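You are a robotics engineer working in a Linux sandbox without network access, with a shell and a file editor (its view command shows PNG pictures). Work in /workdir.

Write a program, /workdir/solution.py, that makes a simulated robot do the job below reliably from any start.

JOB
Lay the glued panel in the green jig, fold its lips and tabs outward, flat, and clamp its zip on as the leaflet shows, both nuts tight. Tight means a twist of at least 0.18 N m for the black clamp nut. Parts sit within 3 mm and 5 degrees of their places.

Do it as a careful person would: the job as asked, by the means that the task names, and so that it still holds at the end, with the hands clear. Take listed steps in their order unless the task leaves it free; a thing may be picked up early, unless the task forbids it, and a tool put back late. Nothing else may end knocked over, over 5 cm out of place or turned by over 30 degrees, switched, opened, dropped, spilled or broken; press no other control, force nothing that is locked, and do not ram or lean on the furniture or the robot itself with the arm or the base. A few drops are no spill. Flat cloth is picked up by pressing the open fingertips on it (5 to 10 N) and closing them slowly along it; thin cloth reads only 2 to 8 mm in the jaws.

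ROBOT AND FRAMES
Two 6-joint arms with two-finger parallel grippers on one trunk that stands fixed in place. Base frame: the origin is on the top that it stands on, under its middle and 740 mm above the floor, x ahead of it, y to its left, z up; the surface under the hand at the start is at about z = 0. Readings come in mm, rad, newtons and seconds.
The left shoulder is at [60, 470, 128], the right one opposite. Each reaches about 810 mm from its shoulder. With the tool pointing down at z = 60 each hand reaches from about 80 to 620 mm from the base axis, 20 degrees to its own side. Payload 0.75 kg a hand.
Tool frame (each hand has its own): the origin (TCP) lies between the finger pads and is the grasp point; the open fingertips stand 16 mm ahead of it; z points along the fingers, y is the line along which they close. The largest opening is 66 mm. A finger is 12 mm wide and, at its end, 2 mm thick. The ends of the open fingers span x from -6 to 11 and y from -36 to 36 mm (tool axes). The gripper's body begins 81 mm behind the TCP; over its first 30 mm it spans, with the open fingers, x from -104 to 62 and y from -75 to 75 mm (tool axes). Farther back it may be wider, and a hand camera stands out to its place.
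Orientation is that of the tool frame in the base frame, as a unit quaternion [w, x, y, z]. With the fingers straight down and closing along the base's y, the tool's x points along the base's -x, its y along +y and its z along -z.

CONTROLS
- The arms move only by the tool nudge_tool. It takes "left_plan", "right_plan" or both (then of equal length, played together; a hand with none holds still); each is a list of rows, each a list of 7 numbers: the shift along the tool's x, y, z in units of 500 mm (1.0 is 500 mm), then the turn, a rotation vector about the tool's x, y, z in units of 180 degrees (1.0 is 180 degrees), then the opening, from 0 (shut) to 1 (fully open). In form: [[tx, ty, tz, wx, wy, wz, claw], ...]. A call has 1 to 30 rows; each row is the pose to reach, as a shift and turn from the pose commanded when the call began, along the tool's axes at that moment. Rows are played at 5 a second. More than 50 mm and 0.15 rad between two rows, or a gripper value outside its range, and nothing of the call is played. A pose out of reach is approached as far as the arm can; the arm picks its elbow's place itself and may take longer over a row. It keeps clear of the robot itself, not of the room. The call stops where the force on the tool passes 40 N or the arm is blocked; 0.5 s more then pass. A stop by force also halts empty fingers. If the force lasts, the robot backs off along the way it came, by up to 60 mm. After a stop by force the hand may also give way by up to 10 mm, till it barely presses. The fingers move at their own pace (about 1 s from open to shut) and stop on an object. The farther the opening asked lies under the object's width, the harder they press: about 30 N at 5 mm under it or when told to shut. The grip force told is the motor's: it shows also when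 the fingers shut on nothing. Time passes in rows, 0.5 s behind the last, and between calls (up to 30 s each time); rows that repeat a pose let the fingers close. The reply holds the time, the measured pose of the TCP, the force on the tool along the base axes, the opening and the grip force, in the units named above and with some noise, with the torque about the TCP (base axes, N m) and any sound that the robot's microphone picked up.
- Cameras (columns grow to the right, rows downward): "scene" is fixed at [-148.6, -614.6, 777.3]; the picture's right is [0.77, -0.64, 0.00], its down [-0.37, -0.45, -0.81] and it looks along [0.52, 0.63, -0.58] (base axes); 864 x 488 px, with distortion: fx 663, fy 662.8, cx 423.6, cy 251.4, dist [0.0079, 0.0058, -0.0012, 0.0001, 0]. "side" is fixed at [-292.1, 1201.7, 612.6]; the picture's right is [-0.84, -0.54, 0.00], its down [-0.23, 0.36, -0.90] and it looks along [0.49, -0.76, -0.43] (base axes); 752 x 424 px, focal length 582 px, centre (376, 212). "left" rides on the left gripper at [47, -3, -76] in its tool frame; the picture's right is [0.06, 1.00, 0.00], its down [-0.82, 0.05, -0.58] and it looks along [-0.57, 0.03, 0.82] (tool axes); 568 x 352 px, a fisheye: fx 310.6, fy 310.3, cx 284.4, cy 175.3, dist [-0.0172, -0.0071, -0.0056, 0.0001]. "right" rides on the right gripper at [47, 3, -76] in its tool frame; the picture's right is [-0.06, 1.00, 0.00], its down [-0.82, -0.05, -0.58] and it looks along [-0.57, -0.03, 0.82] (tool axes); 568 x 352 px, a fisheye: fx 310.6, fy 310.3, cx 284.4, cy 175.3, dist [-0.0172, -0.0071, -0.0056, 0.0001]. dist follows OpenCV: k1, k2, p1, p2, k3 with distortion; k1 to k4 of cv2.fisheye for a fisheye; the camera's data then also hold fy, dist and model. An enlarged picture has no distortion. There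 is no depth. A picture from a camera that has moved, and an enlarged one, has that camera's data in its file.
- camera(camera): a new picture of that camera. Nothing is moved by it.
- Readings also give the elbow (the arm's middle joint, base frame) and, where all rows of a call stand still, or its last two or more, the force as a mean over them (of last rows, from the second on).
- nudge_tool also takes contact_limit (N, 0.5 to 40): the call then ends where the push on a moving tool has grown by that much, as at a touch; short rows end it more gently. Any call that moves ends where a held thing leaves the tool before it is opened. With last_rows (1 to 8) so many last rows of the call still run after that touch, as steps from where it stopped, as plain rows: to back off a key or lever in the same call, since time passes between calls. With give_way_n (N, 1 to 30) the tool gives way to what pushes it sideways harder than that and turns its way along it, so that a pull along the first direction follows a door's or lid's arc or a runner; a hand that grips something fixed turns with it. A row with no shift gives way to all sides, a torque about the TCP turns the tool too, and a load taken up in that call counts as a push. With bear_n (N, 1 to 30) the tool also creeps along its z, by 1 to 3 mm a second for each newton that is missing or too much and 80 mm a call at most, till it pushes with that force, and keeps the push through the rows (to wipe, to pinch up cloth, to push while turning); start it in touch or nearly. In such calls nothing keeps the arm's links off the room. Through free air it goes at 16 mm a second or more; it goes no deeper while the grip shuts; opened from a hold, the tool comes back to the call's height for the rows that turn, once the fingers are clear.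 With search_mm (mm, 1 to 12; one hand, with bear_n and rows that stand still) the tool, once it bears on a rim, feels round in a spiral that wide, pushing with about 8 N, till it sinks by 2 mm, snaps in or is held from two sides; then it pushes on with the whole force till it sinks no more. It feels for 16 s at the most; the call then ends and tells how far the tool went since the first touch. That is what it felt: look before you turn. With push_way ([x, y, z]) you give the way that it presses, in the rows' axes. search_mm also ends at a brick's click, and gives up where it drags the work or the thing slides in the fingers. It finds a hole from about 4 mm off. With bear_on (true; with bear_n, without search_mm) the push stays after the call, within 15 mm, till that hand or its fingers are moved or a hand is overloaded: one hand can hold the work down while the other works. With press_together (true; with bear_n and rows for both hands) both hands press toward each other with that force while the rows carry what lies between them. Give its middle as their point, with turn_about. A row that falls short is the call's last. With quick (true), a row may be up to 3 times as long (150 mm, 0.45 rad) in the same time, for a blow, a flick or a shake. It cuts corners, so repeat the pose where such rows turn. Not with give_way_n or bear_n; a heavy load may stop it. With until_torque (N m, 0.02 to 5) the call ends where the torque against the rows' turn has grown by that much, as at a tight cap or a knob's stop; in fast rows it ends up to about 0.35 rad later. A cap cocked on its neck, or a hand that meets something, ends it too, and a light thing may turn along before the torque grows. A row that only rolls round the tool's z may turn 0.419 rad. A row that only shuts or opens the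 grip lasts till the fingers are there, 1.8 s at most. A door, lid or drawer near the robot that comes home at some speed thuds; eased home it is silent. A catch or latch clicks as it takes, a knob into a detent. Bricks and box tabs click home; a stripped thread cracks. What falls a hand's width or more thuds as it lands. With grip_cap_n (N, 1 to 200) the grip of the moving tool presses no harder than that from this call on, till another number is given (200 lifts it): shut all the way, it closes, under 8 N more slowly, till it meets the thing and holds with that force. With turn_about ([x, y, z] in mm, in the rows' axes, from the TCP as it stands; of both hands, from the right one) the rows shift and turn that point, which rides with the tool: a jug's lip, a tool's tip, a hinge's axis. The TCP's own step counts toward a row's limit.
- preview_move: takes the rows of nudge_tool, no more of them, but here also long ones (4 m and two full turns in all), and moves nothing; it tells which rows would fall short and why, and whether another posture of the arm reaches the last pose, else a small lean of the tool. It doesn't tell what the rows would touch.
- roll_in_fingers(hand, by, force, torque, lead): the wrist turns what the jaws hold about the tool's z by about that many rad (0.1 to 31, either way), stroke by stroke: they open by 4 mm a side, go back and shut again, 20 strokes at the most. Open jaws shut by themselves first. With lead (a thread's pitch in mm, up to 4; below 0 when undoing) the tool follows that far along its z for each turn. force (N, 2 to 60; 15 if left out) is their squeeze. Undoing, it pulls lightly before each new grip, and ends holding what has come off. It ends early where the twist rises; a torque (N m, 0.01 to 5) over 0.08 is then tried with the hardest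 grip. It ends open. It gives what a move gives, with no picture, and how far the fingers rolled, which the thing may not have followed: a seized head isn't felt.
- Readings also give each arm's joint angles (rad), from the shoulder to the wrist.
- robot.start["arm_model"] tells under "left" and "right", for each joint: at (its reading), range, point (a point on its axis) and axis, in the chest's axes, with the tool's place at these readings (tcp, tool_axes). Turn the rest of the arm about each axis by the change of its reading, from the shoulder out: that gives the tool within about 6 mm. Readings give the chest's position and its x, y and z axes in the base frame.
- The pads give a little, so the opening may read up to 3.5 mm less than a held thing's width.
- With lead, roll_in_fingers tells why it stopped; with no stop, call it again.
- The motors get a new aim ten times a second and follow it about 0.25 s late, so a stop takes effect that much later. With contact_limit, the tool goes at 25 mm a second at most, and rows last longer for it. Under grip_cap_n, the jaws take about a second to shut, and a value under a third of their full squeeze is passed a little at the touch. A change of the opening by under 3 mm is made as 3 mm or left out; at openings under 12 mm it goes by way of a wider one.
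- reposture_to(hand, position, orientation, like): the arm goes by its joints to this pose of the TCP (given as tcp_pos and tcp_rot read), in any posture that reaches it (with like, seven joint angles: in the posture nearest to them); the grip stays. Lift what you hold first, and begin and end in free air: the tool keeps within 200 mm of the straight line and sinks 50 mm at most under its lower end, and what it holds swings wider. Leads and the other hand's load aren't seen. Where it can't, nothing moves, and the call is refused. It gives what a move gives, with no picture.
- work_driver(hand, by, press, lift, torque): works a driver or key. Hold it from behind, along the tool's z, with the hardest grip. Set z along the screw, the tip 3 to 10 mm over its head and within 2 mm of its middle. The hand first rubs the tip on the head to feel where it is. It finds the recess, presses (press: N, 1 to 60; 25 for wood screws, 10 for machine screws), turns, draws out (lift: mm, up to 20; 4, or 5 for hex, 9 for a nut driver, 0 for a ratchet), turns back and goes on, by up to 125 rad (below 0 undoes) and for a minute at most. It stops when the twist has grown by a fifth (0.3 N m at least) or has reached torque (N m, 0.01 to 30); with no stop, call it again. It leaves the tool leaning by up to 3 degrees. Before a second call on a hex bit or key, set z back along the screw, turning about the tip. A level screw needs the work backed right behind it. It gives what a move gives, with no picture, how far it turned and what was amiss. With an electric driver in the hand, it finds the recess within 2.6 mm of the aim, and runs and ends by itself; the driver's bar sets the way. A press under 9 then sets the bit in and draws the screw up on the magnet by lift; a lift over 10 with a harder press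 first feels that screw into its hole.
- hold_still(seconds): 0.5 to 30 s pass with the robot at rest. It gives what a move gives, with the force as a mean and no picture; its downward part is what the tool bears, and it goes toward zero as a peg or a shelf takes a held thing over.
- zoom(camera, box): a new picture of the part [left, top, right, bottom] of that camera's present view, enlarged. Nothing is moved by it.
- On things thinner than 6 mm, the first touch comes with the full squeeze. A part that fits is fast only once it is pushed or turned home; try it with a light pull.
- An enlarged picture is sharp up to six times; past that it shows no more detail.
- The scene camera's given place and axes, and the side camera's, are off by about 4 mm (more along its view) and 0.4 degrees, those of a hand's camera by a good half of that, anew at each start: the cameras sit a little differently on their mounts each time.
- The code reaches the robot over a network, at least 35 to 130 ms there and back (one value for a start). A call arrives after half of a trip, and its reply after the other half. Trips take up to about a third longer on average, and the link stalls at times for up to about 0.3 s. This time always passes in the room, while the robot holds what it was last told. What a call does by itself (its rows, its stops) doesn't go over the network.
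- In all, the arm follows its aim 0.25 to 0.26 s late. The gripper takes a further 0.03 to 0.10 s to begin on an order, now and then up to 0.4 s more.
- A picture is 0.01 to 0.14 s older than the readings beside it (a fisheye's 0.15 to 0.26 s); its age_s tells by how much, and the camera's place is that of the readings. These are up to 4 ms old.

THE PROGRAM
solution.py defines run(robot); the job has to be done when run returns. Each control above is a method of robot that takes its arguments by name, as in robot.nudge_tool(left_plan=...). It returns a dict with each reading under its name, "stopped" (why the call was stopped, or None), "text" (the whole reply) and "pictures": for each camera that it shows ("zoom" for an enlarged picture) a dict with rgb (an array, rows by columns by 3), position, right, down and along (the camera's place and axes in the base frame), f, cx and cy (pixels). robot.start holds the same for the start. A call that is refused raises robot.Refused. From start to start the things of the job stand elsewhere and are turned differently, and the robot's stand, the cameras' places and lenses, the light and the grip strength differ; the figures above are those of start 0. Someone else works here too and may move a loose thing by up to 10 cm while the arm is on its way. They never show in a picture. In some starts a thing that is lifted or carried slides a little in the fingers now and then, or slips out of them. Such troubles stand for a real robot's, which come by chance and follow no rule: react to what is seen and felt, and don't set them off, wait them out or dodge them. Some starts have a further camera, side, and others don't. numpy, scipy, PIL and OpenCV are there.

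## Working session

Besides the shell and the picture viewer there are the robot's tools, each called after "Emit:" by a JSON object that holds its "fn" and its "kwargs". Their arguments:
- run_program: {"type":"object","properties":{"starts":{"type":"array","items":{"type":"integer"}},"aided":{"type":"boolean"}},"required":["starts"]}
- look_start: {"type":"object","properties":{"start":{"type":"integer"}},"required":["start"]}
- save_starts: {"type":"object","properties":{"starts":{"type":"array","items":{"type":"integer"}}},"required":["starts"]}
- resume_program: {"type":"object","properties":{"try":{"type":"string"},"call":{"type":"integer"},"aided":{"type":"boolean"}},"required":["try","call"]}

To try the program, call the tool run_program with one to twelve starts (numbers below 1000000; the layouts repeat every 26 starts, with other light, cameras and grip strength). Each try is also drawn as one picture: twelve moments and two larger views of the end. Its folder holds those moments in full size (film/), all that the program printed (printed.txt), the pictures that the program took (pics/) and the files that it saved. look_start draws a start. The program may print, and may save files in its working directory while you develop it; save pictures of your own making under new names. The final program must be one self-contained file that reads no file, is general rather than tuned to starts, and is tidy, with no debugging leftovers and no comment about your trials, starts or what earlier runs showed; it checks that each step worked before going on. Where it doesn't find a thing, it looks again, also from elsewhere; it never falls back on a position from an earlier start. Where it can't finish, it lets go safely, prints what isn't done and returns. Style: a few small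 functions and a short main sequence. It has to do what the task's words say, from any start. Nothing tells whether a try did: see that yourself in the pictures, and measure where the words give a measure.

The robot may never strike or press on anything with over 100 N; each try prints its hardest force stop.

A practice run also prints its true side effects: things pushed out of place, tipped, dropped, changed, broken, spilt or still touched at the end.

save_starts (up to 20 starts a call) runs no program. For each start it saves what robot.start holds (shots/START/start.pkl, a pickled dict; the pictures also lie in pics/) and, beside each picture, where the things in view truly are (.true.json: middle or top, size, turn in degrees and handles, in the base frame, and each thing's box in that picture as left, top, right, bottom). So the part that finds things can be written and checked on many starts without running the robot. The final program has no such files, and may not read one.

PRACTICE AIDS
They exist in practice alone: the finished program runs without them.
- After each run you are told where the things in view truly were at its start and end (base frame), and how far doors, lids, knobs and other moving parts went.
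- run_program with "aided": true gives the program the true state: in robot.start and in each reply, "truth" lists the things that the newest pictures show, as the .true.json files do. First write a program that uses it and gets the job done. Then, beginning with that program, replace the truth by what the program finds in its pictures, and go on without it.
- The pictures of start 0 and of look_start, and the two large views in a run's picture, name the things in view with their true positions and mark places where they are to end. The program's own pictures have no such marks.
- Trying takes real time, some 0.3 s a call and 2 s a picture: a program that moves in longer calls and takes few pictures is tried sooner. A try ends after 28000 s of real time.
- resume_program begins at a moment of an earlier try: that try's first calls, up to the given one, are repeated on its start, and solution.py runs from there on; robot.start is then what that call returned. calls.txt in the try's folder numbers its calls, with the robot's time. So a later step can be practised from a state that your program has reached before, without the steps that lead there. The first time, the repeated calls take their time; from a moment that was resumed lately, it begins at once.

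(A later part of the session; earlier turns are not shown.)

```bash
cd /workdir && cat src/d_arm.py src/e_find.py
```

```text
# ---------------------------------------------------------------- arms

DOWN = turn('y', 180)
JOINTS = [0, 1, 3, 4, 5, 6]                           # the readings' third joint doesn't exist on these arms
LOOSE = rad([.05, .08, .1, .1, .15, .1])              # part of the joints' error that changes with the posture
MAX_OPENING = 66.0
WRIST, ARM_LENGTH = 200.0, 606.0                      # from the wrist to the TCP, and from the shoulder to the wrist
SAFE_HEIGHT = 85.0                                    # fingertips at this height pass over all but the leaflet
LEAFLET_FOOT, LEAFLET_SLOPE = 180.0, .7               # it stands behind the jig, at this x or more, and leans back


class Arm(Camera):
    """An arm with its hand camera.  Poses are those of the true tool, with the joints' offsets taken into account."""

    def __init__(self, robot, belief, name, jig):
        super().__init__(robot, belief, name)
        self.jig, model = jig, robot.start['arm_model'][name]
        self.axes = np.array(model['axis'])[JOINTS]
        self.axes /= norm(self.axes, axis=1, keepdims=True)
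        self.pivots = np.array(model['point'])[JOINTS] + robot.start['chest position']
        self.home = np.array(model['at'])[JOINTS]
        self.home_tool = pose(np.array(model['tool_axes']).T, np.add(model['tcp'], robot.start['chest position']))
        self.limits = np.array(model['range'])[JOINTS]
        self.offsets, self.loose = np.zeros(6), np.zeros(6)
        self.bias = np.zeros(6)
        self.opening = MAX_OPENING
        self.read(robot.start)
        self.command, self.pictured = self.joints, self.joints
        self.on_tool = inv(self.forward(self.joints)[0]) @ Picture(robot.start['pictures'][name]).told
        self.tips = Thing(belief, FINGERTIPS)

    def first_spread(self):
        return np.r_[2, 2, 3, rad([.25] * 3), rad([1.5, 1.2, 1.2, 2.5, 2, 2.5]), LOOSE]

    def correct(self, step):
        super().correct(step[:6])
        self.offsets, self.loose = self.offsets + step[6:12], self.loose + step[12:]

    def forward(self, joints):
        """The tool's pose and each joint's twist in the base frame."""
        T, twists = np.eye(4), []
        for axis, pivot, angle in zip(self.axes, self.pivots, joints - self.home):
            way = T[:3, :3] @ axis
            twists.append(np.r_[np.cross(apply(T, pivot), way), way])
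            T = T @ shift(*pivot) @ from_step(np.r_[0, 0, 0, axis * angle]) @ shift(*-pivot)
        return T @ self.home_tool, np.array(twists).T

    def inverse(self, target, joints):
        for _ in range(40):
            T, twists = self.forward(joints)
            step = np.linalg.solve(adjoint(inv(T)) @ twists, to_step(inv(T) @ target))
            joints = joints + step * min(1, .3 / (abs(step).max() + 1e-12))
            if abs(step).max() < 1e-4:
                return joints
        return None

    def read(self, reply):
        """The joint angles are told coarsely; the tool's pose refines them."""
        w, x, y, z = reply[self.name + '_tcp_rot']
        told = pose(Rotation.from_quat([x, y, z, w]).as_matrix(), reply[self.name + '_tcp_pos'])
        joints = np.array(reply[self.name + '_joint angles'])[JOINTS]
        T, twists = self.forward(joints)
        weights = np.r_[[rad(.5)] * 3, [1] * 3]
        rows = weights[:, None] * (adjoint(inv(T)) @ twists)
        self.joints = joints + np.linalg.solve(rows.T @ rows + np.eye(6), rows.T @ (weights * to_step(inv(T) @ told)))
        self.width = reply[self.name + '_gripper_width']
        self.force = np.array(reply[self.name + '_contact_force'])  #DEV
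        self.twist = reply[self.name + '_wrist_torque'][2]
        self.reply = reply

    def error(self):
        return self.offsets + self.loose

    def tool(self):
        return self.forward(self.joints + self.error())[0]

    def take(self):
        keep = np.exp(-norm(self.joints - self.pictured) / .3 - .05)
        self.belief.loosen(self.block[12:], LOOSE, keep)
        self.loose, self.pictured = self.loose * keep, self.joints
        picture = super().take()
        if not self.tips.known and self.width > MAX_OPENING - .3:
            self.tips.put(np.eye(4), [.4, .15, .2, .2, .4, .2], self)
            self.tips.known = fit(self, picture, self.tips, least=.7) > 0
            note('tips', self.name, self.report, self.tips.known, st(self.mount), st(self.tips.local))  #DEV
        return picture

    def eye(self, picture):
        return self.tool() @ self.on_tool @ self.mount

    def blockers(self):
        return [(self.tool() @ np.diag([1, s, 1, 1]) @ shift(y=self.width / 2), FINGER) for s in (1, -1)]

    def sensitivity(self, picture, thing):
        rates = super().sensitivity(picture, thing)
        if thing.holder is not self:
            twists = adjoint(inv(self.eye(picture))) @ self.forward(self.joints + self.error())[1]
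            rates[:, self.block[6:]] = -np.c_[twists, twists]
        return rates

    def route(self, targets, pace):
        """Joint readings along straight lines through the targets, one for each row."""
        joints = self.joints + self.error()
        T, path = self.forward(joints)[0], []
        for target in targets:
            step = to_step(inv(T) @ target)
            count = int(np.ceil(max(norm(step[:3]) / pace, norm(step[3:]) / min(.11, pace / 100), 1e-6)))
            for k in range(1, count + 1):
                joints = self.inverse(between(T, target, k / count), joints)
                if joints is None or not self.allows(joints - self.error()):
                    raise OutOfReach(f"the {self.name} hand can't reach its place")
                path.append(joints - self.error())
            T = target
        return path

    def allows(self, joints, margin=.03):
        return (joints > self.limits[:, 0] + margin).all() and (joints < self.limits[:, 1] - margin).all()

    def azimuth(self, T):
        x, y, _ = apply(T, (0, 0, -WRIST)) - self.pivots[1]
        return np.degrees(np.arctan2(y, x))

    def reaches(self, T, bend=16.0):
        """Whether the tool gets to this pose in the usual posture, with the elbow bent by at least so many degrees."""
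        if norm(apply(T, (0, 0, -WRIST)) - self.pivots[1]) > ARM_LENGTH * np.cos(rad(bend) / 2):
            return False
        joints = self.inverse(T, np.array([rad(self.azimuth(T)) * self.axes[0, 2], .2, 1.7, 0, 1.25, 0]))
        return joints is not None and joints[4] > .3 and self.allows(joints - self.error(), .12)

    def raised(self, T):
        """The pose lifted to the safe height, and drawn toward the shoulder as far as the arm needs it."""
        behind = (inv(self.jig.pose) @ T)[0, 3] - LEAFLET_FOOT if self.jig.known else -np.inf
        height = np.clip(90 + behind / LEAFLET_SLOPE, SAFE_HEIGHT, 185)
        T = shift(z=max(0, height - apply(T, (0, 0, TIP_Z))[2])) @ T
        out = apply(T, (0, 0, -WRIST)) - self.pivots[1]
        spare = np.sqrt(max((ARM_LENGTH - 6) ** 2 - out[2] ** 2, 1)) - norm(out[:2])
        return shift(*out[:2] / norm(out[:2]) * min(spare, 0)) @ T

    def way(self, start, target):
        """Poses that lead up, across and down, turning the way round that the wrist allows."""
        ends = [self.raised(start), self.raised(target)]
        first, last = [self.azimuth(T) + wrap(yaw_of(T @ DOWN) - self.azimuth(T)) for T in ends]
        unturned = turn('z', first - last) @ ends[1]
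        count, way = int(abs(last - first) / 18) + 1, []
        for part in np.linspace(0, 1, count + 1):
            T = turn('z', part * (last - first)) @ between(ends[0], unturned, part)
            T[:3, 3] = ends[0][:3, 3] + part * (ends[1][:3, 3] - ends[0][:3, 3])
            way.append(self.raised(T))
        return way + [target]

    def connects(self, start, target, bend):
        """Whether the tool reaches both poses and all the way between them."""
        if not (self.reaches(start, bend) and self.reaches(target, bend)):
            return False
        return all(self.reaches(T, 0) for T in self.way(start, target))

    def travel(self, target, opening=None, pace=40.0):
        self.move(*self.way(self.tool(), target), pace=pace, opening=opening)

    def friction(self, joints):
        """The command that holds these angles without strain, and how far each joint trails it either way."""
        reach = norm((self.forward(joints)[0][:3, 3] - self.pivots[0])[:2])
        sag, play = rad([0, .003 * reach - .6, 0, 0, 0, 0]), rad([.13, .5 + .0012 * reach, .42, .17, .22, .2])
        return joints + self.bias - sag, play

    def play(self, steps, **options):
        """One call through these steps from the commanded pose.  False if it was stopped."""
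        claw = np.clip(self.opening / MAX_OPENING, 0, 1)
        rows = [np.r_[step[:3] / 500, step[3:] / np.pi, claw].tolist() for step in steps]
        self.read(self.robot.nudge_tool(**{self.name + '_plan': rows}, **options))
        fell_short = 'out of reach' in self.reply['text']
        if self.reply['stopped'] or fell_short:
            self.command = self.joints
        if fell_short:
            raise OutOfReach(f'the {self.name} hand fell short of its place')
        return not self.reply['stopped']

    def send(self, commands, opening=None, **options):
        """Play rows of joint commands.  False if the call was stopped."""
        self.opening = self.opening if opening is None else opening
        aims = [self.forward(self.command)[0]]
        for command in commands:
            last, T = aims[-1], self.forward(command)[0]
            step = to_step(inv(last) @ T)
            count = int(max(norm(step[:3]) / 48, norm(step[3:]) / .145)) + 1
            aims += [between(last, T, k / count) for k in range(1, count + 1)]
        for k in range(0, len(aims) - 1, 30):
            if not self.play([to_step(inv(aims[k]) @ T) for T in aims[k + 1:k + 31]], **options):
                return False
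        self.command = commands[-1]
        return True

    def follow(self, path, opening=None, free=True, **options):
        """Go through joint readings, leading each joint by its friction.  In free air, learn from where it ends."""
        start, commands = self.joints, []
        lead = self.command - self.friction(start)[0]
        for last, joints in zip([start] + path, path):
            middle, play = self.friction(joints)
            lead = np.clip(lead + (joints - last) * play / rad(.04), -play, play)
            commands.append(middle + lead)
        done = self.send(commands + [commands[-1], commands[-1], middle] * free, opening, **options)
        if done and free:
            self.bias += (joints - self.joints) * (abs(lead) >= play) * (.8 if norm(joints - start) > .1 else .4)
        return done

    def move(self, *targets, pace=40.0, opening=None, free=True):
        if not self.follow(self.route(targets, pace), opening, free):
            raise Failed(f'the {self.name} hand was stopped: {self.reply["stopped"]}')

    def touch(self, target):
        """Go to the target in short steps, or till the hand is held back; then it stops pushing."""
        start = self.tool()
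        way, slack = (target - start)[:3, 3], rad(.7) * norm((start[:3, 3] - self.pivots[0])[:2])
        aim = done = 0
        while done < norm(way) - 1:
            aim += min(3.5, norm(way) - done)
            self.follow(self.route([between(start, target, aim / norm(way))], 2), free=False)
            before, done = done, (self.tool() - start)[:3, 3] @ way / norm(way)
            note('  touch', round(aim, 1), round(done, 1), self.force)  #DEV
            if self.reply['stopped'] or (aim - done > slack and done - before < 1.8):
                break
        self.send([self.friction(self.joints)[0]])

    def settle(self, target, within=.5, levers=(40, 40, 120), tries=6):
        """Bring the fingertips to the target.  Joints stick and jump, so small errors are left to the wrist."""
        weights = np.r_[1, 1, .4, levers]
        for _ in range(tries):
            T, twists = self.forward(self.joints + self.error())
            tip = inv(T @ shift(z=TIP_Z))
            miss, rates = to_step(tip @ target @ shift(z=TIP_Z)), adjoint(tip) @ twists
            if norm(weights * miss) < within:
                break
            used = (abs(np.linalg.solve(rates, miss)) > rad(.2)) | (np.arange(6) > 2)
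            step = np.zeros(6)
            step[used] = np.linalg.lstsq(weights[:, None] * rates[:, used], weights * miss, rcond=None)[0]
            step[abs(step) < rad(.05)] = 0
            if not step.any() or not self.follow([self.joints + step]):
                break

    def roll(self, angle, **options):
        """Turn the wrist alone, clockwise as seen from behind the tool.  False if the call was stopped."""
        count, roll = int(abs(angle) / .4) + 1, np.eye(6)[5] * angle
        done = self.play([roll * k / count for k in range(1, count + 1)], **options)
        if done:
            self.command = self.command - roll
        return done

    def free_wrist(self, opening):
        """Let go of what has stopped a roll; the wrist then shows where its command lies."""
        self.grip(opening, 3)
        self.command = np.r_[self.command[:5], self.joints[5] + self.bias[5]]

    def grip(self, opening, rows=4, **options):
        self.send([self.command] * rows, opening, **options)

    def holds(self, width):
        return self.opening == 0 and abs(self.width - width + 1) < 3.5


# ---------------------------------------------------------------- finding things

TABLE_MIDDLE, TABLE_RADIUS = (330, 150), 480
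SEEN_SPREAD, ASKEW_SPREAD = [15, 15, 6, 3, 2, 5], [15, 15, 15, 8, 10, 5]


class Bench:
    """The cameras, the arms and the things, with all that is believed about them."""

    def __init__(self, robot):
        self.robot, self.belief = robot, Belief()
        self.scene = Camera(robot, self.belief, 'scene')
        self.jig, self.panel, self.zip, self.frame, self.pad, self.bar, *self.nuts = [
            Thing(self.belief, model) for model in (JIG, PANEL, ZIP, FRAME, PAD, BAR, NUT, NUT)]
        self.left, self.right = [Arm(robot, self.belief, name, self.jig) for name in ('left', 'right')]
        self.stack, self.origins = set(), {}              # the things that are in place; where each first lay

    def park(self, arm):
        place = fingertips(shift(*arm.pivots[0][:2]), x=230, z=190)
        if norm(arm.tool()[:3, 3] - place[:3, 3]) > 40:
            arm.travel(place, MAX_OPENING)

    def use(self, arm):
        """The other arm gets out of the way."""
        self.park(self.left if arm is self.right else self.right)
        return arm

    def over_jig(self, point):
        return outside_jig(apply(inv(self.jig.pose), point)) < 0

    def fit_jig(self, arm, picture, thing=None, **options):
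        covers = [part.solid for part in self.stack | {thing} if part]
        return fit(arm, picture, self.jig, covers, **options)

    def fit_thing(self, camera, picture, thing, **options):
        """The black zip's ends can't be told from the shadows in the pockets."""
        shadows = [(self.jig.pose @ turn('z', yaw), POCKET.hull) for yaw in (0, 180) if thing.model is ZIP]
        return fit(camera, picture, thing, [] if thing.holder else shadows, **options)

    def may_hold(self, thing, point):
        """Whether a thing may lie there: before the robot, and before the leaflet unless it is a nut."""
        return point[0] > 30 and (thing.model is NUT or apply(inv(self.jig.pose), point)[0] < LEAFLET_FOOT + 15)

    def arm_for(self, point):
        return self.use(self.left if point[1] > -25 or norm((point - self.left.pivots[0])[:2]) < 560 else self.right)


def outside_jig(point):
    """How far a point (in the jig's frame) lies outside the jig's outline."""
    return -cv2.pointPolygonTest(JIG.corners.astype(np.float32), (float(point[0]), float(point[1])), True)


def fingertips(T, x=0.0, y=0.0, z=0.0, yaw=0.0, lean=0.0):
    """The tool's pose with its fingertips at a point of T.  At yaw 0 the camera looks, and the wrist leans, to x."""
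    return T @ shift(x, y, z) @ turn('z', yaw) @ turn('y', lean) @ DOWN @ shift(-TIP_X, 0, -TIP_Z)


def go_to_view(arm, T, height, yaws):
    """Look at the origin of T from above, leaning toward the shoulder where it is far."""
    way = np.degrees(np.arctan2(*(T[:3, 3] - arm.pivots[0])[1::-1]))
    for lean in range(0, 61, 10):
        for yaw in sorted(yaws, key=lambda yaw: abs(wrap(yaw_of(T) + yaw - way))):
            leaning = shift(*T[:3, 3]) @ turn('z', way) @ turn('y', -lean)
            view = fingertips(leaning, z=height, yaw=yaw_of(T) + yaw - way)
            if arm.reaches(view, 25):
                with suppress(OutOfReach):
                    return arm.travel(arm.raised(view), MAX_OPENING)
    raise OutOfReach('a thing lies too far away')


def lookouts(bench):
    """Cameras that show the table from one place after another."""
    for arm in (bench.right, bench.left):
        bench.park(arm)
    yield bench.scene
    for arm, x, y in [(bench.left, 260, 250), (bench.left, 380, 380), (bench.right, 280, -100)]:
        for yaw in (0, -45, -90, -135, 45, 90, 135):
            with suppress(OutOfReach):
                go_to_view(bench.use(arm), shift(x, y), 210, [yaw])
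            yield arm


def sightings(camera, picture, thing, z, centre, radius, count=4):
    """Poses at which the thing's outline may be in the picture, the best first."""
    model = thing.model
    yaws = {JIG: range(-45, 46, 5), PANEL: range(-180, 180, 6), NUT: [0]}.get(model, range(-90, 90, 5))
    return candidates(camera, picture, model, z, centre, radius, yaws, count)


def recognise(bench, camera, picture, thing, T, least, widest=22, askew=False):
    """How well the thing fits the picture, beginning at the pose T.  One nut isn't taken for the other."""
    spreads = {JIG: [15, 15, .1, .02, .02, 4], NUT: [15, 15, 7, .1, .1, .1]}
    thing.put(T, spreads.get(thing.model, ASKEW_SPREAD if askew else SEEN_SPREAD))
    share = bench.fit_thing(camera, picture, thing, least=least, widest=8 if camera is bench.scene else widest)
    others = [nut for nut in bench.nuts if nut.known and nut is not thing and thing.model is NUT]
    thing.known = share > 0 and all(norm((nut.pose - thing.pose)[:2, 3]) > 24 for nut in others)
    note('recognise', thing.name, camera.name, camera.report, thing.known, st(thing.local))  #DEV
    return share * thing.known


def slider_end(arm, picture, zip_):
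    """1 or -1 for the end of the zip that has the slider, which is wider than the teeth; 0 if it can't be told."""
    widths = []
    for side in (1, -1):
        points = [[(x, side * y, 3) for x in np.arange(-11, 11.1, .5)] for y in range(73, 81)]
        across = look_up(arm, picture, picture.rgb, apply(zip_.pose, points)).mean(0)
        contrast = np.maximum(norm(across - np.median(across[np.r_[:6, -6:0]], 0), axis=1) - 2, 0)
        widths.append(.5 * contrast.sum() / max(contrast.max(), 6))
    note('slider', widths)  #DEV
    return int(np.sign(widths[0] - widths[1])) if abs(widths[0] - widths[1]) > 1.8 else 0


def window_side(arm, picture, panel):
    """1 or -1 for the side of the panel that has the window."""
    points = [[(side * WINDOW_X, y, 1) for y in range(-70, 71, 10)] for side in (1, -1)]
    pale = np.nanmean(look_up(arm, picture, picture.colour('pale'), apply(panel.pose, points)), 1)
    note('window', pale)  #DEV
    return -1 if pale[0] > pale[1] + .3 else 1


def make_out(bench, arm, picture, thing, expected):
    """Fit the thing where it is expected, else wherever it shows nearby.  A part that was handled may lie askew."""
    flat = [expected] + sightings(arm, picture, thing, expected[2, 3], expected[:2, 3], 120)
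    guesses = [(expected, .9, 6)] + [(T, .85) for T in flat if thing.model is not NUT]
    if thing in bench.origins:
        guesses += [(T, .9, 22, True) for T in flat]
        if thing.model in (FRAME, PAD, BAR) or (thing.model is ZIP and not bench.over_jig(expected[:3, 3])):
            guesses += [(T @ turn('y', roll), .8, 22, True) for T in flat[:2] for roll in (35, -35, 60, -60)]
    return any(recognise(bench, arm, picture, thing, *guess) for guess in guesses + [(T, .6) for T in flat])


def examine(bench, thing):
    """Measure the pose of a thing from close above the place where it is thought to be."""
    for _ in range(3):
        expected = level(thing.pose, thing.pose[2, 3])
        arm = bench.arm_for(expected[:3, 3])
        if thing.model is NUT:
            go_to_view(arm, expected, 110, range(0, 360, 30))
        else:
            go_to_view(arm, expected, 140, [0, 180])
        picture = arm.take()
        bench.fit_jig(arm, picture, thing, widest=11)
        found = make_out(bench, arm, picture, thing, expected)
        show(arm, picture, [bench.jig, thing], 'examine_' + thing.name)  #DEV
        if not found:
            break
        moved = to_step(inv(expected) @ thing.pose)
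        if norm(moved[:2]) < 25 and abs(wrap(np.degrees(moved[5]), 180)) < 25:
            if not bench.over_jig(thing.pose[:3, 3]):
                thing.rests_at(0 if thing.model is NUT or thing.pose[2, 3] < REST_TOP / 2 else REST_TOP)
            way_round = {ZIP: slider_end, PANEL: window_side}.get(thing.model, lambda *_: 1)(arm, picture, thing)
            if way_round < 0:
                thing.reverse()
            if way_round:
                return True
    thing.known = False
    return False


def look_aslant(bench, thing):
    """A second view of a thing in the jig, which tells how high its ends lie."""
    arm = bench.use(bench.left)
    arm.travel(fingertips(bench.jig.pose @ shift(0, 0, JIG_TOP) @ turn('y', -25), x=15, z=125), MAX_OPENING)
    picture = arm.take()
    bench.fit_jig(arm, picture, thing, widest=11)
    seen = bench.fit_thing(arm, picture, thing, widest=16)
    note('aslant', thing.name, arm.report, seen)  #DEV
    show(arm, picture, [bench.jig, thing], 'aslant_' + thing.name)  #DEV
    return seen


def locate(bench, thing):
    """Find a thing: where it was, else wherever a camera shows its like."""
    if thing.known and examine(bench, thing):
        return
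    tried = []
    for camera in lookouts(bench):
        picture = camera.take()
        z, least = (0, .6) if thing.model is NUT else (REST_TOP, .35)
        fits = [(recognise(bench, camera, picture, thing, T, least, askew=thing in bench.origins), thing.pose)
                for T in sightings(camera, picture, thing, z, TABLE_MIDDLE, TABLE_RADIUS, 8)
                if bench.may_hold(thing, T[:3, 3])]
        best = [T for share, T in sorted(fits, key=lambda entry: -entry[0])[:3] if share]
        for T in sorted(best, key=lambda T: bench.over_jig(T[:3, 3])):
            if all(norm((T - other)[:2, 3]) > 60 for other in tried):
                tried.append(T)
                thing.put(T, SEEN_SPREAD)
                with suppress(OutOfReach):
                    if examine(bench, thing):
                        return
    thing.known = False
    raise Failed(f'the {thing.name} was not found')


def calibrate(bench, arm, views):
    """Learn the arm's offsets from pictures of the jig."""
    jig, good = bench.jig, 0
    bench.use(arm)
    for x, y, height, yaw in views:
        go_to_view(arm, jig.pose @ shift(x, y), height, [yaw, yaw + 180])
        picture = arm.take()
        seen = candidates(arm, picture, JIG, 0, jig.pose[:2, 3], 40, yaw_of(jig.pose) + np.arange(-8, 9, 1.5), 1)
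        steps = [step_to_see(arm, picture, jig, T) for T in seen if not good] + [None]
        good += any(bench.fit_jig(arm, picture, first_step=step) for step in steps)
        note('calibrate', arm.name, arm.report, good, st(jig.local), np.degrees(arm.offsets), st(arm.mount))  #DEV
        show(arm, picture, [jig], 'calibrate')  #DEV
    if good < 2:
        raise Failed(f"the {arm.name} hand's camera doesn't make out the jig")


def survey(bench):
    """Find the jig and calibrate both arms on it."""
    for camera in lookouts(bench):
        picture = camera.take()
        if any(recognise(bench, camera, picture, bench.jig, T, .45)
               for T in sightings(camera, picture, bench.jig, 0, TABLE_MIDDLE, TABLE_RADIUS)):
            break
    else:
        raise Failed('the jig was not found')
    calibrate(bench, bench.left, [(-110, 0, 210, 0), (-70, -10, 130, 45), (-80, 0, 110, -30), (-60, 70, 150, -90),
                                  (-20, -90, 90, -90)])
    calibrate(bench, bench.right, [(-60, -100, 200, 90), (-40, -120, 120, 45), (-20, -110, 100, 135),
                                   (0, -90, 90, -70)])
```

```bash
cd /workdir && cat src/f_job.py src/g_nuts.py src/h_main.py
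```

```text
# ---------------------------------------------------------------- laying the parts in the jig

PANEL_TOP, FRAME_TOP, BAR_TOP = JIG_TOP + 1.2, 25.5, 40.0
SLIDE = [.3, 2, 2.5, 2.5, .7, .5]                     # how far a thing may slide in the fingers


class Handling:
    """How a part is taken and where it goes.  Heights are those of its underside, in the jig's frame."""

    def __init__(self, width, force, depth, seat, hover, floor, x=0.0, seat_x=0.0, spare=14.0):
        self.width, self.force, self.spare = width, force, spare       # between the fingers; room when they are open
        self.x, self.depth = x, depth                                  # where the fingertips go, in the part's frame
        self.seat, self.hover = shift(seat_x, 0, seat), hover          # its place; the height that clears the guides
        self.floor = floor                                             # how low the fingertips may go there


HANDLING = {
    PANEL: Handling(33.4, 6, 6, JIG_TOP, 35, JIG_TOP - 1, x=52.5, seat_x=-WINDOW_X, spare=7.6),
    ZIP: Handling(30, 8, 6.5, 22.9, 36, PANEL_TOP - 1),
    FRAME: Handling(34, 8, 5, 24, 32, PANEL_TOP + 1.5),
    PAD: Handling(30, 12, 2, 26, 36, 27.5),
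    BAR: Handling(32, 30, 5, 32, STUD_TOP + 4, 30.5),
    NUT: Handling(27, 30, -2, BAR_TOP, STUD_TOP + 4, BAR_TOP),
}
BY_THE_TEETH = Handling(6, 15, 2, 22.9, 36, PANEL_TOP)                 # for a zip with no room under its edges


def seats(bench, thing):
    """The part's place in the jig's frame, either way round if it may be.  Frame and pad have to clear the slider."""
    seat = HANDLING[thing.model].seat
    if thing.model in (FRAME, PAD):
        zip_ = inv(bench.jig.pose) @ bench.zip.pose
        seat = level(shift(y=-zip_[1, 3]) @ zip_, seat[2, 3])
    return [seat] if thing.model in (PANEL, ZIP) else [seat, seat @ turn('z', 180)]


def seated(bench, thing, within):
    """Whether the part lies flat in its place.  The zip's ends are hard to see, but it lies flat only between them."""
    def miss():
        return min((to_step(inv(bench.jig.pose @ seat) @ thing.pose) for seat in seats(bench, thing)),
                   key=lambda step: abs(step[5]))

    if norm(miss()[:2]) > 15 or not look_aslant(bench, thing):
        return False
    x, y, z, pitch, _, yaw = miss()
    note('seated?', thing.name, st(from_step(miss())), truth(bench.left, thing))  #DEV
    flat = z < 2.5 and abs(pitch) < rad(.55)
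    return flat and np.hypot(x, y / 6 if thing.model is ZIP else y) < within and abs(yaw) < rad(2)


def tips_of(tool):
    """The height of the lowest corner of the fingertips."""
    return apply(tool, [(TIP_X + x, 0, TIP_Z) for x in (-4, 4)])[:, 2].min()


def grasp_at(how, y, yaw, lean):
    """The tool's pose in a part's frame, with the fingertips as deep as they are to go."""
    grasp = fingertips(np.eye(4), how.x, y, 0, yaw, lean)
    return shift(z=-how.depth - tips_of(grasp)) @ grasp


def choose_grasp(bench, thing, how, tried):
    """An arm and a grasp (the tool's pose in the thing's frame) that reach both the thing and its seat."""
    offsets = [0, 15, -15] if thing.model is BAR else [0, 15, -15, 30, -30, 45, -45]
    options = [(abs(y) / 30 + (abs(lean) / 10) ** 1.3 + .3 * (yaw * y < 0) + .1 * (yaw > 0)
                + sum(abs(y - other) < 20 for other in tried), y, yaw, lean)
               for y in offsets for yaw in (-90, 90) for lean in range(-40, 31, 5)]
    for bend in (30, 16):
        for _, y, yaw, lean in sorted(options):
            grasp = grasp_at(how, y, yaw, lean)
            for arm in (bench.left, bench.right):
                for seat in seats(bench, thing):
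                    over_seat = shift(z=how.hover + 10 - seat[2, 3]) @ bench.jig.pose @ seat
                    if arm.connects(shift(z=25) @ thing.pose @ grasp, over_seat @ grasp, bend):
                        note('grasp', thing.name, arm.name, y, yaw, lean, bend)  #DEV
                        return bench.use(arm), grasp, seat
    raise Failed(f'no arm reaches both the {thing.name} and the jig')


def pick(bench, arm, thing, grasp, how):
    def above(height):
        return shift(z=height) @ thing.pose @ grasp

    arm.travel(above(34), how.width + how.spare)
    thing.doubt([1, 1, .1, .05, .05, .3])
    picture = arm.take()
    seen = bench.fit_thing(arm, picture, thing, widest=22)
    note('pregrasp', arm.report, st(thing.local))  #DEV
    show(arm, picture, [thing], 'pregrasp_' + thing.name)  #DEV
    if not seen:
        raise Failed(f'the {thing.name} is no longer where it was')
    ready = how.depth + thing.model.height + 7
    arm.move(above(ready), pace=10)
    arm.settle(above(ready), within=.8)
    on_frame = thing.model in (PAD, BAR) and bench.over_jig(thing.pose[:3, 3])
    arm.touch(above(on_frame * np.clip(how.floor - tips_of(above(0)), 0, how.depth + 1.5)))
    note('down', st(inv(above(0)) @ arm.tool()), arm.force, 'tips', tips_of(inv(thing.pose) @ arm.tool()))  #DEV
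    if tips_of(inv(thing.pose) @ arm.tool()) > max(thing.model.height / 2 + 1.5, 3):
        raise Failed(f"the fingers don't get down to the {thing.name}")
    arm.grip(0, 8, grip_cap_n=how.force)
    note('grip', arm.width, arm.reply[arm.name + '_grip_force'], truth(arm, thing))  #DEV
    if not arm.holds(how.width):
        raise Failed(f'the fingers missed the {thing.name}')
    miss = to_step(inv(thing.pose @ grasp) @ arm.tool())
    thing.put(inv(grasp @ from_step(miss * (1, 0, 1, 0, 1, 0))), [.8, 1, 1, .5, .7, .5], arm)
    arm.move(shift(z=20) @ arm.tool(), pace=5)
    note('lifted', arm.width, truth(arm, thing))  #DEV


def look_in_hand(bench, arm, thing, how):
    """Measure the held thing and the jig under it.  Returns how well the thing fits the picture."""
    if not arm.holds(how.width):
        raise Failed(f'the {thing.name} has slipped out')
    thing.doubt(SLIDE)
    picture = arm.take()
    bench.fit_jig(arm, picture, thing, widest=8)
    seen = bench.fit_thing(arm, picture, thing, widest=22)
    note('in hand', seen, arm.report, st(thing.local), 'in jig', st(inv(bench.jig.pose) @ thing.pose), truth(arm, thing))  #DEV
    show(arm, picture, [bench.jig, thing], 'inhand_' + thing.name)  #DEV
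    return seen


def line_up(bench, arm, thing, how, at):
    """Carry the held thing to just above its place; at(z) is the tool's pose that has it there at height z."""
    arm.travel(at(how.hover + 10), pace=30)
    seen = look_in_hand(bench, arm, thing, how)
    arm.move(at(how.hover), pace=5)
    for _ in range(3):
        arm.settle(at(how.hover))
        aim = at(how.hover)
        seen += look_in_hand(bench, arm, thing, how)
        if norm((aim - at(how.hover))[:2, 3]) < .7:
            break
    if not seen:
        raise Failed(f"the {thing.name} can't be made out in the fingers")


def slip_over_stud(bench, arm, thing, how, at):
    """Lower the held thing till the stud is in its hole; if it lands on the stud's top, line it up again."""
    for _ in range(3):
        line_up(bench, arm, thing, how, at)
        arm.touch(at(STUD_TOP - 9))
        note('over stud', st(inv(bench.jig.pose) @ thing.pose), arm.force, truth(arm, thing))  #DEV
        look_in_hand(bench, arm, thing, how)
        miss = (arm.tool() - at(STUD_TOP - 9))[:3, 3]
        note('miss', miss)  #DEV
        if norm(miss[:2]) < 3 and miss[2] < 5:
            return
    raise Failed(f"the {thing.name} doesn't go over the stud")


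def place(bench, arm, thing, seat, how):
    def at(z, y=0.0, tilt=0.0):
        return bench.jig.pose @ shift(0, y, z) @ turn('x', tilt) @ shift(z=-seat[2, 3]) @ seat @ inv(thing.local)

    approach = slip_over_stud if thing.model is BAR else line_up
    approach(bench, arm, thing, how, at)
    last = at(seat[2, 3])
    if thing.model in (ZIP, PAD):
        # One end dips into its pocket and is pushed up to the wall; then the other end has room.
        side = -np.sign((inv(bench.jig.pose) @ arm.tool())[1, 0])
        arm.move(at(how.hover, -4 * side), at(33, -4 * side, -3 * side), pace=3)
        note('dipped', st(inv(bench.jig.pose) @ thing.pose), arm.force, truth(arm, thing))  #DEV
        arm.move(at(33, 2.5 * side, -3 * side), pace=2, free=False)
        note('pushed', st(inv(bench.jig.pose) @ thing.pose), arm.force, truth(arm, thing))  #DEV
        spare = max(2, how.floor - tips_of(last))
        last = at(seat[2, 3] + spare, 2 * side, -side * np.degrees((spare - 1) / thing.model.corners[:, 1].max()))
    last = shift(z=max(-1, how.floor - tips_of(last))) @ last
    arm.touch(last)
    if thing.model is FRAME:                          # no guide corrects its place; seen end on, it seems a little near
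        arm.settle(last @ shift(.6))
    for _ in range(3):                                # the opening fingers mustn't drag the frame
        if thing.model in (PAD, BAR) and tips_of(arm.tool()) < FRAME_TOP + 1:
            note('too low', tips_of(arm.tool()))  #DEV
            arm.move(shift(z=1.5) @ arm.tool(), pace=2, free=False)
    note('tips', tips_of(arm.tool()))  #DEV
    note('lowered', st(inv(bench.jig.pose) @ thing.pose), arm.force, truth(arm, thing))  #DEV
    arm.grip(how.width + 6, 5)
    note('released', truth(arm, thing))  #DEV
    thing.put(bench.jig.pose @ seat, SEEN_SPREAD)
    arm.move(shift(z=25) @ arm.tool(), pace=8)


def let_go(arm):
    arm.grip(max(arm.width + 6, arm.opening), 5)
    arm.move(arm.raised(arm.tool()), pace=10)


def put_back(arm, thing, how, origin):
    """Put down what is still in the hand where it came from, and go up."""
    if thing.holder and arm.holds(how.width):
        with suppress(Failed):
            arm.travel(shift(z=15) @ origin, pace=30)
        arm.touch(shift(z=(origin - arm.tool())[2, 3]) @ arm.tool())
    if thing.holder:
        thing.put(level(thing.pose, 0 if thing.model is NUT else REST_TOP), SEEN_SPREAD)
    let_go(arm)


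def carry(bench, arm, thing, how, grasp, deliver):
    """One attempt to pick a thing up and deliver it.  False if this grasp doesn't take it or doesn't reach."""
    origin, held = thing.pose @ grasp, False
    try:
        pick(bench, arm, thing, grasp, how)
        held = True
        deliver()
    except Failed as trouble:
        print('Trying again:', trouble)
        note('trouble', trouble, arm.width, truth(arm, thing))  #DEV
        put_back(arm, thing, how, origin)
        return held and not isinstance(trouble, OutOfReach)
    return True


def back_to_rest(bench, arm, thing):
    """Lift the pad or bar between the fingers onto its rest.  It may stand on edge there, so a finger tips it."""
    arm.grip(0, 8, grip_cap_n=20)
    note('leaning grip', arm.width, tips_of(arm.tool()), truth(arm, thing))  #DEV
    rest = shift(*bench.origins[thing][:3, 3]) @ turn('z', yaw_of(bench.jig.pose))
    inward = 20 if thing.model is PAD else -20
    arm.travel(fingertips(rest, inward, z=20, yaw=-90), pace=20)
    arm.touch(fingertips(rest, inward, z=1, yaw=-90))
    arm.grip(44, 6)
    arm.move(fingertips(rest, inward, z=20, yaw=-90), fingertips(rest, -inward, z=20, yaw=-90), pace=5)
    note('leaning swept', truth(arm, thing))  #DEV
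    thing.put(rest, SEEN_SPREAD)


def lay_flat(bench, thing):
    """The open fingers go astride a strip that leans on an edge.  Where there is room, they push it off that edge."""
    middle = level(thing.pose @ shift(z=thing.model.height / 2), 0)
    arm = bench.use(bench.left if bench.left.reaches(middle @ shift(z=100) @ DOWN) else bench.right)
    yaw = min((-90, 90), key=lambda yaw: abs(wrap(yaw_of(middle) + yaw - arm.azimuth(middle @ DOWN))))
    above = fingertips(middle, z=thing.pose[2, 3] + 32, yaw=yaw)
    arm.travel(above, 42)
    arm.settle(above, within=.8)
    arm.touch(fingertips(middle, z=2, yaw=yaw))
    if thing.model in (PAD, BAR):
        return back_to_rest(bench, arm, thing)
    downhill = -np.sign(thing.pose[2, 0]) * middle[:3, 0]
    note('leaning astride', tips_of(arm.tool()), truth(arm, thing))  #DEV
    arm.move(shift(z=2) @ arm.tool(), pace=2, free=False)
    arm.touch(shift(*30 * downhill) @ arm.tool())
    note('leaning pushed', tips_of(arm.tool()), truth(arm, thing))  #DEV
    let_go(arm)


def lay(bench, thing):
    """Bring a part to its seat in the jig, and see that it lies there."""
    tried = []
    for attempt in range(9):
        locate(bench, thing)
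        bench.origins.setdefault(thing, thing.pose)
        if thing.model is not PANEL and abs(thing.pose[2, 0]) > np.sin(rad(20)):
            lay_flat(bench, thing)
            continue
        if seated(bench, thing, min(1.5 + .2 * attempt, 2.8)):
            return bench.stack.add(thing)
        by_teeth = thing.model is ZIP and (thing.pose[2, 3] < 3 or len(tried) % 2)
        how = BY_THE_TEETH if by_teeth else HANDLING[thing.model]
        arm, grasp, seat = choose_grasp(bench, thing, how, tried)
        suits = carry(bench, arm, thing, how, grasp, lambda: place(bench, arm, thing, seat, how))
        tried = [] if suits else tried + [grasp[1, 3]]
    raise Failed(f"the {thing.name} can't be brought to its place")


# ---------------------------------------------------------------- folding

LIP_HINGE, TAB_HINGE = 5.6, 85.0                      # from the middle of the window


def fold(arm, hinge, yaw):
    """Shut fingertips go down inside a flap, sweep it outward (along x) and press it flat with their whole width."""
    def at(x, z):
        return fingertips(hinge, x, 0, z, yaw)

    arm.move(at(-3.5, 14), pace=25)
    arm.settle(at(-3.5, 14), within=1.2)
    arm.move(at(-3.5, 5.5), at(2.5, 4), at(2.5, -2), pace=2, free=False)
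    note('fold', apply(inv(hinge) @ arm.tool(), (TIP_X, 0, TIP_Z)), arm.force, lips(arm.robot))  #DEV
    arm.move(at(2.5, 14), pace=5)


def window_of(panel):
    return level(panel.pose @ shift(WINDOW_X), JIG_TOP)


def folded(bench, arm, side):
    """Seen from above one end of the window, the dark lips and the tab reach this far out only if they lie flat."""
    go_to_view(arm, window_of(bench.panel) @ shift(y=side * 88), 110, [0])
    picture = arm.take()
    bench.fit_jig(arm, picture, bench.panel, widest=8)
    bench.fit_thing(arm, picture, bench.panel, widest=8)
    edges = [[(x, side * y, 2) for x, y in [(9.7, 65), (-9, 65), (0, 89)]]]
    note('folded', side, arm.report, look_up(arm, picture, picture.tones[0], apply(window_of(bench.panel), edges)), lips(arm.robot))  #DEV
    show(arm, picture, [bench.jig, bench.panel], 'folded')  #DEV
    return (look_up(arm, picture, picture.colour('dark'), apply(window_of(bench.panel), edges)) > .5).all()


def lay_and_fold(bench):
    lay(bench, bench.panel)
    arm, window = bench.use(bench.left), window_of(bench.panel)
    arm.travel(fingertips(window, z=14), 0)
    for way, distance, yaw in [(0, LIP_HINGE, 0), (180, LIP_HINGE, 180), (90, TAB_HINGE, 180), (-90, TAB_HINGE, 0)]:
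        fold(arm, window @ turn('z', way) @ shift(distance), yaw)
    bench.panel.doubt([1, 1, 0, 0, 0, .5])
    if not all([folded(bench, arm, side) for side in (-1, 1)]):
        raise Failed("the lips and tabs don't all lie flat")


# ---------------------------------------------------------------- the nuts

NUT_OPENING = 38.0
TIGHT, SNUG = .27, .38                                # the least and the aim, in N m; the wrist's friction takes .05
HAND = np.array([(x, side * y, z) for side in (1, -1) for left, right, y, z in      # its outside, open round a nut
                 [(-3, 9, 23, 16), (-10, 16, 29, -2), (-26, 32, 44, -46), (-104, 70, 75, -81), (-104, 70, 25, -81)]
                 for x in np.linspace(left, right, 5)])


def slide_out(arm, top, distance):
    """Shut fingertips press on a nut's top, behind its middle lest it tip, and slide it along -x."""
    def at(x, z):
        return fingertips(top, x=7 + x, z=z, yaw=-90)

    arm.travel(at(0, 9), 0)
    arm.settle(at(0, 9))
    arm.touch(at(0, -2))
    note('drag', (arm.tool() - at(0, 0))[:3, 3], arm.force, '')  #DEV
    arm.move(at(0, -4), at(-distance, -4), pace=4, free=False)
    note('dragged', (arm.tool() - at(-distance, 0))[:3, 3], arm.force, [(t['centre'], t.get('tilt')) for t in ROBOT.last.get('truth', []) if 'nut' in t['name']])  #DEV
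    arm.move(shift(z=20) @ arm.tool(), pace=8)


def clear_notch(bench):
    """A nut in the jig's notch would be shut in by the panel."""
    arm, nut, notch = bench.use(bench.left), bench.nuts[0], bench.jig.pose @ shift(-100)
    for _ in range(5):
        go_to_view(arm, notch, 90, [0])
        picture = arm.take()
        bench.fit_jig(arm, picture, widest=11)
        found = any(recognise(bench, arm, picture, nut, T, .35)
                    for T in sightings(arm, picture, nut, 0, notch[:2, 3], 36))
        show(arm, picture, [bench.jig, nut], 'notch')  #DEV
        nut.known = False
        if not found:
            return
        nut.rests_at(0)
        x, y, _ = (inv(notch) @ nut.pose)[:3, 3]
        slide_out(arm, notch @ shift(x, y, NUT.height), x + 60)
    raise Failed("a nut can't be got out of the jig's notch")


def crowding(bench, nut, tool):
    """How close the hand comes to the jig, the other nut and the leaflet, whose ends may lie just beside the nut."""
    points = apply(inv(bench.jig.pose) @ tool, HAND)
    x, y, z = points.T
    here, other = [(inv(bench.jig.pose) @ n.pose)[:2, 3] for n in sorted(bench.nuts, key=lambda n: n is not nut)]
    end = np.clip(abs(here[1]) - 40, 165, 260) if here[0] > LEAFLET_FOOT else 260
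    gaps = [np.maximum(.8 * (LEAFLET_FOOT + LEAFLET_SLOPE * z - x), abs(y) - end),
            np.maximum([outside_jig(point) for point in points], z - BAR_TOP),
            np.maximum(norm(points[:, :2] - other, axis=1) - 14, z - NUT.height)]
    return sum(np.maximum(25 - gap.min(), 0) ** 2 for gap in gaps) / 20


def nut_seat(bench, arm, stud, start, grasp):
    """The stud's pose, turned so that the arm gets there easily with a nut in this grasp; None if it doesn't."""
    ahead = arm.azimuth(bench.jig.pose @ stud @ DOWN) - yaw_of(bench.jig.pose) + 90
    ways = [stud @ turn('z', ahead + side * yaw) for yaw in range(0, 151, 30) for side in (1, -1)]
    for bend in (30, 16):
        for seat in ways:
            over_seat = bench.jig.pose @ seat @ shift(z=STUD_TOP + 15) @ grasp
            if arm.reaches(over_seat, bend) and arm.connects(start @ grasp, over_seat, 16):
                return seat
    return None


def choose_nut_grasp(bench, nut, stud, tried):
    """The roomiest way to take the nut.  Its frame is turned so that the fingers close along its x."""
    grasps = {lean: grasp_at(HANDLING[NUT], 8 * np.sin(rad(lean)), -90, lean) for lean in range(-30, 21, 10)}
    poses = {yaw: shift(*nut.pose[:3, 3]) @ turn('z', yaw + 90) for yaw in range(-180, 180, 15)}
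    for arm in (bench.left, bench.right):
        ahead = arm.azimuth(nut.pose @ DOWN)
        options = [(crowding(bench, nut, poses[yaw] @ grasps[lean]) + abs(wrap(yaw - ahead)) / 150 + abs(lean) / 8
                    + 20 * sum(abs(wrap(yaw - other, 180)) < 25 for other in tried), yaw, lean)
                   for yaw in poses for lean in grasps]
        for _, yaw, lean in sorted(options):
            if all(arm.reaches(shift(z=z) @ poses[yaw] @ grasps[lean]) for z in (0, 35)):
                seat = nut_seat(bench, arm, stud, poses[yaw], grasps[lean])
                if seat is not None:
                    note('grasp nut', yaw, lean, _, arm.name)  #DEV
                    nut.put(poses[yaw], [1, 1, .3, .05, .05, .05])
                    return bench.use(arm), grasps[lean], seat, yaw
    raise Failed('no arm reaches both a nut and its stud')


def put_on_stud(bench, arm, nut, seat):
    """Slip the held nut over the stud, down to where the thread begins, and let go of it."""
    slip_over_stud(bench, arm, nut, HANDLING[NUT], lambda z: bench.jig.pose @ seat @ shift(z=z) @ inv(nut.local))
    arm.grip(NUT_OPENING)
    nut.put(bench.jig.pose @ seat @ shift(z=STUD_TOP - 7), [.5, .5, 3, .1, .1, .1])
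    bench.stack.add(nut)


def around(bench, stud, yaw):
    """The tool on the stud's axis, with the fingertips just above the bar."""
    return shift(*apply(bench.jig.pose @ stud, (0, 0, BAR_TOP + 3.5 + TIP_Z))) @ turn('z', yaw) @ DOWN


def take_hold(bench, arm, stud):
    """Wind the open hand back, centre it on the stud, and shut it on the nut."""
    arm.roll(arm.joints[5] - 2.4)
    arm.settle(around(bench, stud, yaw_of(arm.tool() @ DOWN)), within=1.2)
    arm.grip(0, grip_cap_n=30)
    if not arm.holds(HANDLING[NUT].width):
        raise Failed('there is no nut on the stud')


def is_tight(arm):
    """Turn on in small steps; whether the twist gets high enough and stays so."""
    twists = [0, 0, 0]
    while len(twists) < 25 and np.mean(twists[-3:]) < SNUG:
        arm.roll(.035)
        twists.append(arm.twist)
    note('twists', twists)  #DEV
    return np.mean(twists[-3:]) > TIGHT


def screw_down(bench, stud):
    """Turn the nut on this stud stroke by stroke till it is tight."""
    arm = bench.use(bench.left)
    start = around(bench, stud, yaw_of(arm.tool() @ DOWN))
    if norm((start - arm.tool())[:2, 3]) > 15:
        arm.travel(shift(z=25) @ start, NUT_OPENING)
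        arm.settle(shift(z=25) @ start, within=1.2)
    arm.move(start, pace=4, opening=NUT_OPENING)
    for _ in range(14):
        take_hold(bench, arm, stud)
        tight = not arm.roll(4.8, until_torque=.12) and is_tight(arm)
        note('stroke', round(arm.joints[5], 2), st(inv(bench.jig.pose @ stud) @ arm.tool())[:3], arm.width, arm.force, arm.twist, tight)  #DEV
        arm.free_wrist(NUT_OPENING)
        if tight:
            return arm.move(shift(z=30) @ arm.tool(), pace=8)
    raise Failed("the nut doesn't get tight")


def fetch_nut(bench, nut, stud):
    """Find a nut and put it on a stud.  The other one is looked for first, so that the hand keeps clear of it."""
    tried = []
    for other in bench.nuts:
        if other is not nut and not other.known:
            locate(bench, other)
    for _ in range(8):
        locate(bench, nut)
        if norm((inv(bench.jig.pose @ stud) @ nut.pose)[:2, 3]) < 6:
            return bench.stack.add(nut)
        arm, grasp, seat, yaw = choose_nut_grasp(bench, nut, stud, tried)
        suits = carry(bench, arm, nut, HANDLING[NUT], grasp, lambda: put_on_stud(bench, arm, nut, seat))
        tried = [] if suits else tried + [yaw]
        if nut in bench.stack:
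            return
    raise Failed("a nut can't be put on its stud")


def fasten(bench, nut, stud):
    bench.stack.discard(nut)
    fetch_nut(bench, nut, stud)
    screw_down(bench, stud)


# ---------------------------------------------------------------- the job

def succeeds(bench, step, *arguments):
    """Give a step three tries; after a failed one the hands let go and rise."""
    for _ in range(3):
        try:
            step(bench, *arguments)
            return True
        except (Failed, bench.robot.Refused, np.linalg.LinAlgError) as trouble:
            print('Trouble:', trouble)
            note('setback', trouble)  #DEV
            for arm in (bench.left, bench.right):
                with suppress(Failed, bench.robot.Refused):
                    let_go(arm)
    return False


def run(robot):
    bench = Bench(robot)
    bench = prepare(bench)  #DEV
    steps = [('find the jig', survey),
             ('clear its notch', clear_notch),
             ('lay the panel and fold its lips and tabs', lay_and_fold),
             *[(f'lay the {part.name}', lay, part) for part in (bench.zip, bench.frame, bench.pad, bench.bar)],
             ('put on and tighten the left nut', fasten, bench.nuts[0], shift(y=STUD_Y)),
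             ('put on and tighten the right nut', fasten, bench.nuts[1], shift(y=-STUD_Y))]
    steps = steps[FIRST:LAST]  #DEV
    while steps and succeeds(bench, *steps[0][1:]):
        save(bench, steps[0][0])  #DEV
        steps.pop(0)
    for arm in (bench.left, bench.right):
        succeeds(bench, Bench.park, arm)
    if steps:
        print('Not done:', '; '.join(step[0] for step in steps))
    else:
        print('The zip is clamped and both nuts are tight.')
    finish(bench, steps)  #DEV
```

```bash
cd /workdir && cat tb.sh fm.py | head -60; ./tb.sh 085 | head -40; grep -l leaning runs/085*/log.txt; python3 fm.py 085; for d in runs/085*; do echo $d; cat $d/printed.txt | tail -3 | cut -c1-200; done; grep -h window runs/084*/log.txt runs/085*/log.txt | cut -c1-80 | head -50
```

```text
#!/bin/bash
# troubles of a run
for d in /workdir/runs/$1_*; do grep -H -E "trouble|setback|Traceback|Error" $d/log.txt | sed -E 's/.*runs\///; s/\/log.txt//; s/the commanded pose.*one//; s/ +/ /g; s/the (left|right) hand was stopped: stopped in//' | cut -c1-${2:-170}; done
import pickle,sys,glob,numpy as np
for d in sorted(glob.glob(f'runs/{sys.argv[1]}*')):
    try: R=pickle.load(open(d+'/rec.pkl','rb'))
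    except Exception as e: print(d,'no rec'); continue
    ck={}
    for l in open(d+'/log.txt'):
        if 'checkpoint' in l: ck[l.split('checkpoint ')[1].strip()]=int(l[1:l.index(']')])
    a=ck.get('lay the frame')
    if not a: continue
    out=[];last=None
    for n,(k,kw,r) in enumerate(R['calls'],1):
        for t in r.get('truth',[]):
            if t['name']=='white stiffener frame' and n>=a:
                c=(t['centre'][0],t['centre'][1],t['yaw'])
                if c!=last: out.append(f'{n}:{c[0]:.0f},{c[1]:.0f},{c[2]:.0f}'); last=c
    print(d[5:], 'pad',ck.get('lay the pad'),'bar',ck.get('lay the bar'),' '.join(out[:14]), '... end', out[-1] if out else None)
085_start311:[319] trouble the nut is no longer where it was 40.9 TRUE [411.0, 499.0, 8.0] y-5.0 t0 [0.0, 15.0]
085_start286 pad 208 bar 253 171:335,166,-90 ... end 171:335,166,-90
085_start289 pad 208 bar 256 165:336,116,-90 ... end 165:336,116,-90
085_start292 pad 191 bar 253 161:334,115,90 ... end 161:334,115,90
085_start294 pad 211 bar 251 174:335,215,-90 ... end 174:335,215,-90
085_start296 pad 204 bar 246 165:286,165,-90 ... end 165:286,165,-90
085_start299 pad 211 bar 258 170:336,116,-91 ... end 170:336,116,-91
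085_start301 pad 200 bar 241 162:335,115,90 ... end 162:335,115,90
085_start303 pad 276 bar 318 209:336,165,-90 255:335,165,-90 ... end 255:335,165,-90
085_start305 pad 235 bar 278 200:335,115,-90 271:335,114,-90 ... end 271:335,114,-90
085_start307 pad 260 bar 302 222:335,114,-90 253:335,115,-90 ... end 253:335,115,-90
085_start309 pad 201 bar 256 160:336,116,-90 196:335,116,-90 ... end 196:335,116,-90
085_start311 pad 190 bar 228 155:336,166,-90 ... end 155:336,166,-90
runs/085_start286
runs/085_start289
runs/085_start292
runs/085_start294
runs/085_start296
runs/085_start299
runs/085_start301
runs/085_start303
runs/085_start305
runs/085_start307
runs/085_start309
runs/085_start311
[30] window [0. 1.]
[47] window [0.11 1.  ]
[81] window [0. 1.]
[109] window [0. 1.]
[29] window [0. 1.]
[51] window [0. 1.]
[78] window [0. 1.]
[29] window [0. 1.]
[52] window [0. 1.]
[93] window [0. 1.]
[29] window [0. 1.]
[49] window [0. 1.]
[81] window [0. 1.]
[29] window [0. 1.]
[46] window [0. 1.]
[65] window [0. 1.]
[93] window [0. 1.]
[30] window [0. 1.]
[51] window [0. 1.]
[84] window [0. 1.]
[29] window [0. 1.]
[60] window [0. 1.]
[29] window [0. 1.]
[59] window [0. 1.]
[30] window [0. 1.]
[58] window [0. 1.]
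[43] window [0. 1.]
[72] window [0. 1.]
[30] window [0. 1.]
[63] window [0. 1.]
[29] window [0. 1.]
[58] window [0. 1.]
[29] window [0. 1.]
[61] window [0. 1.]
[29] window [0. 1.]
[63] window [0. 1.]
[29] window [0. 1.]
[62] window [0. 1.]
[30] window [0. 1.]
[70] window [0. 1.]
[32] window [0. 1.]
[65] window [0. 1.]
[29] window [0. 1.]
[64] window [0. 1.]
```

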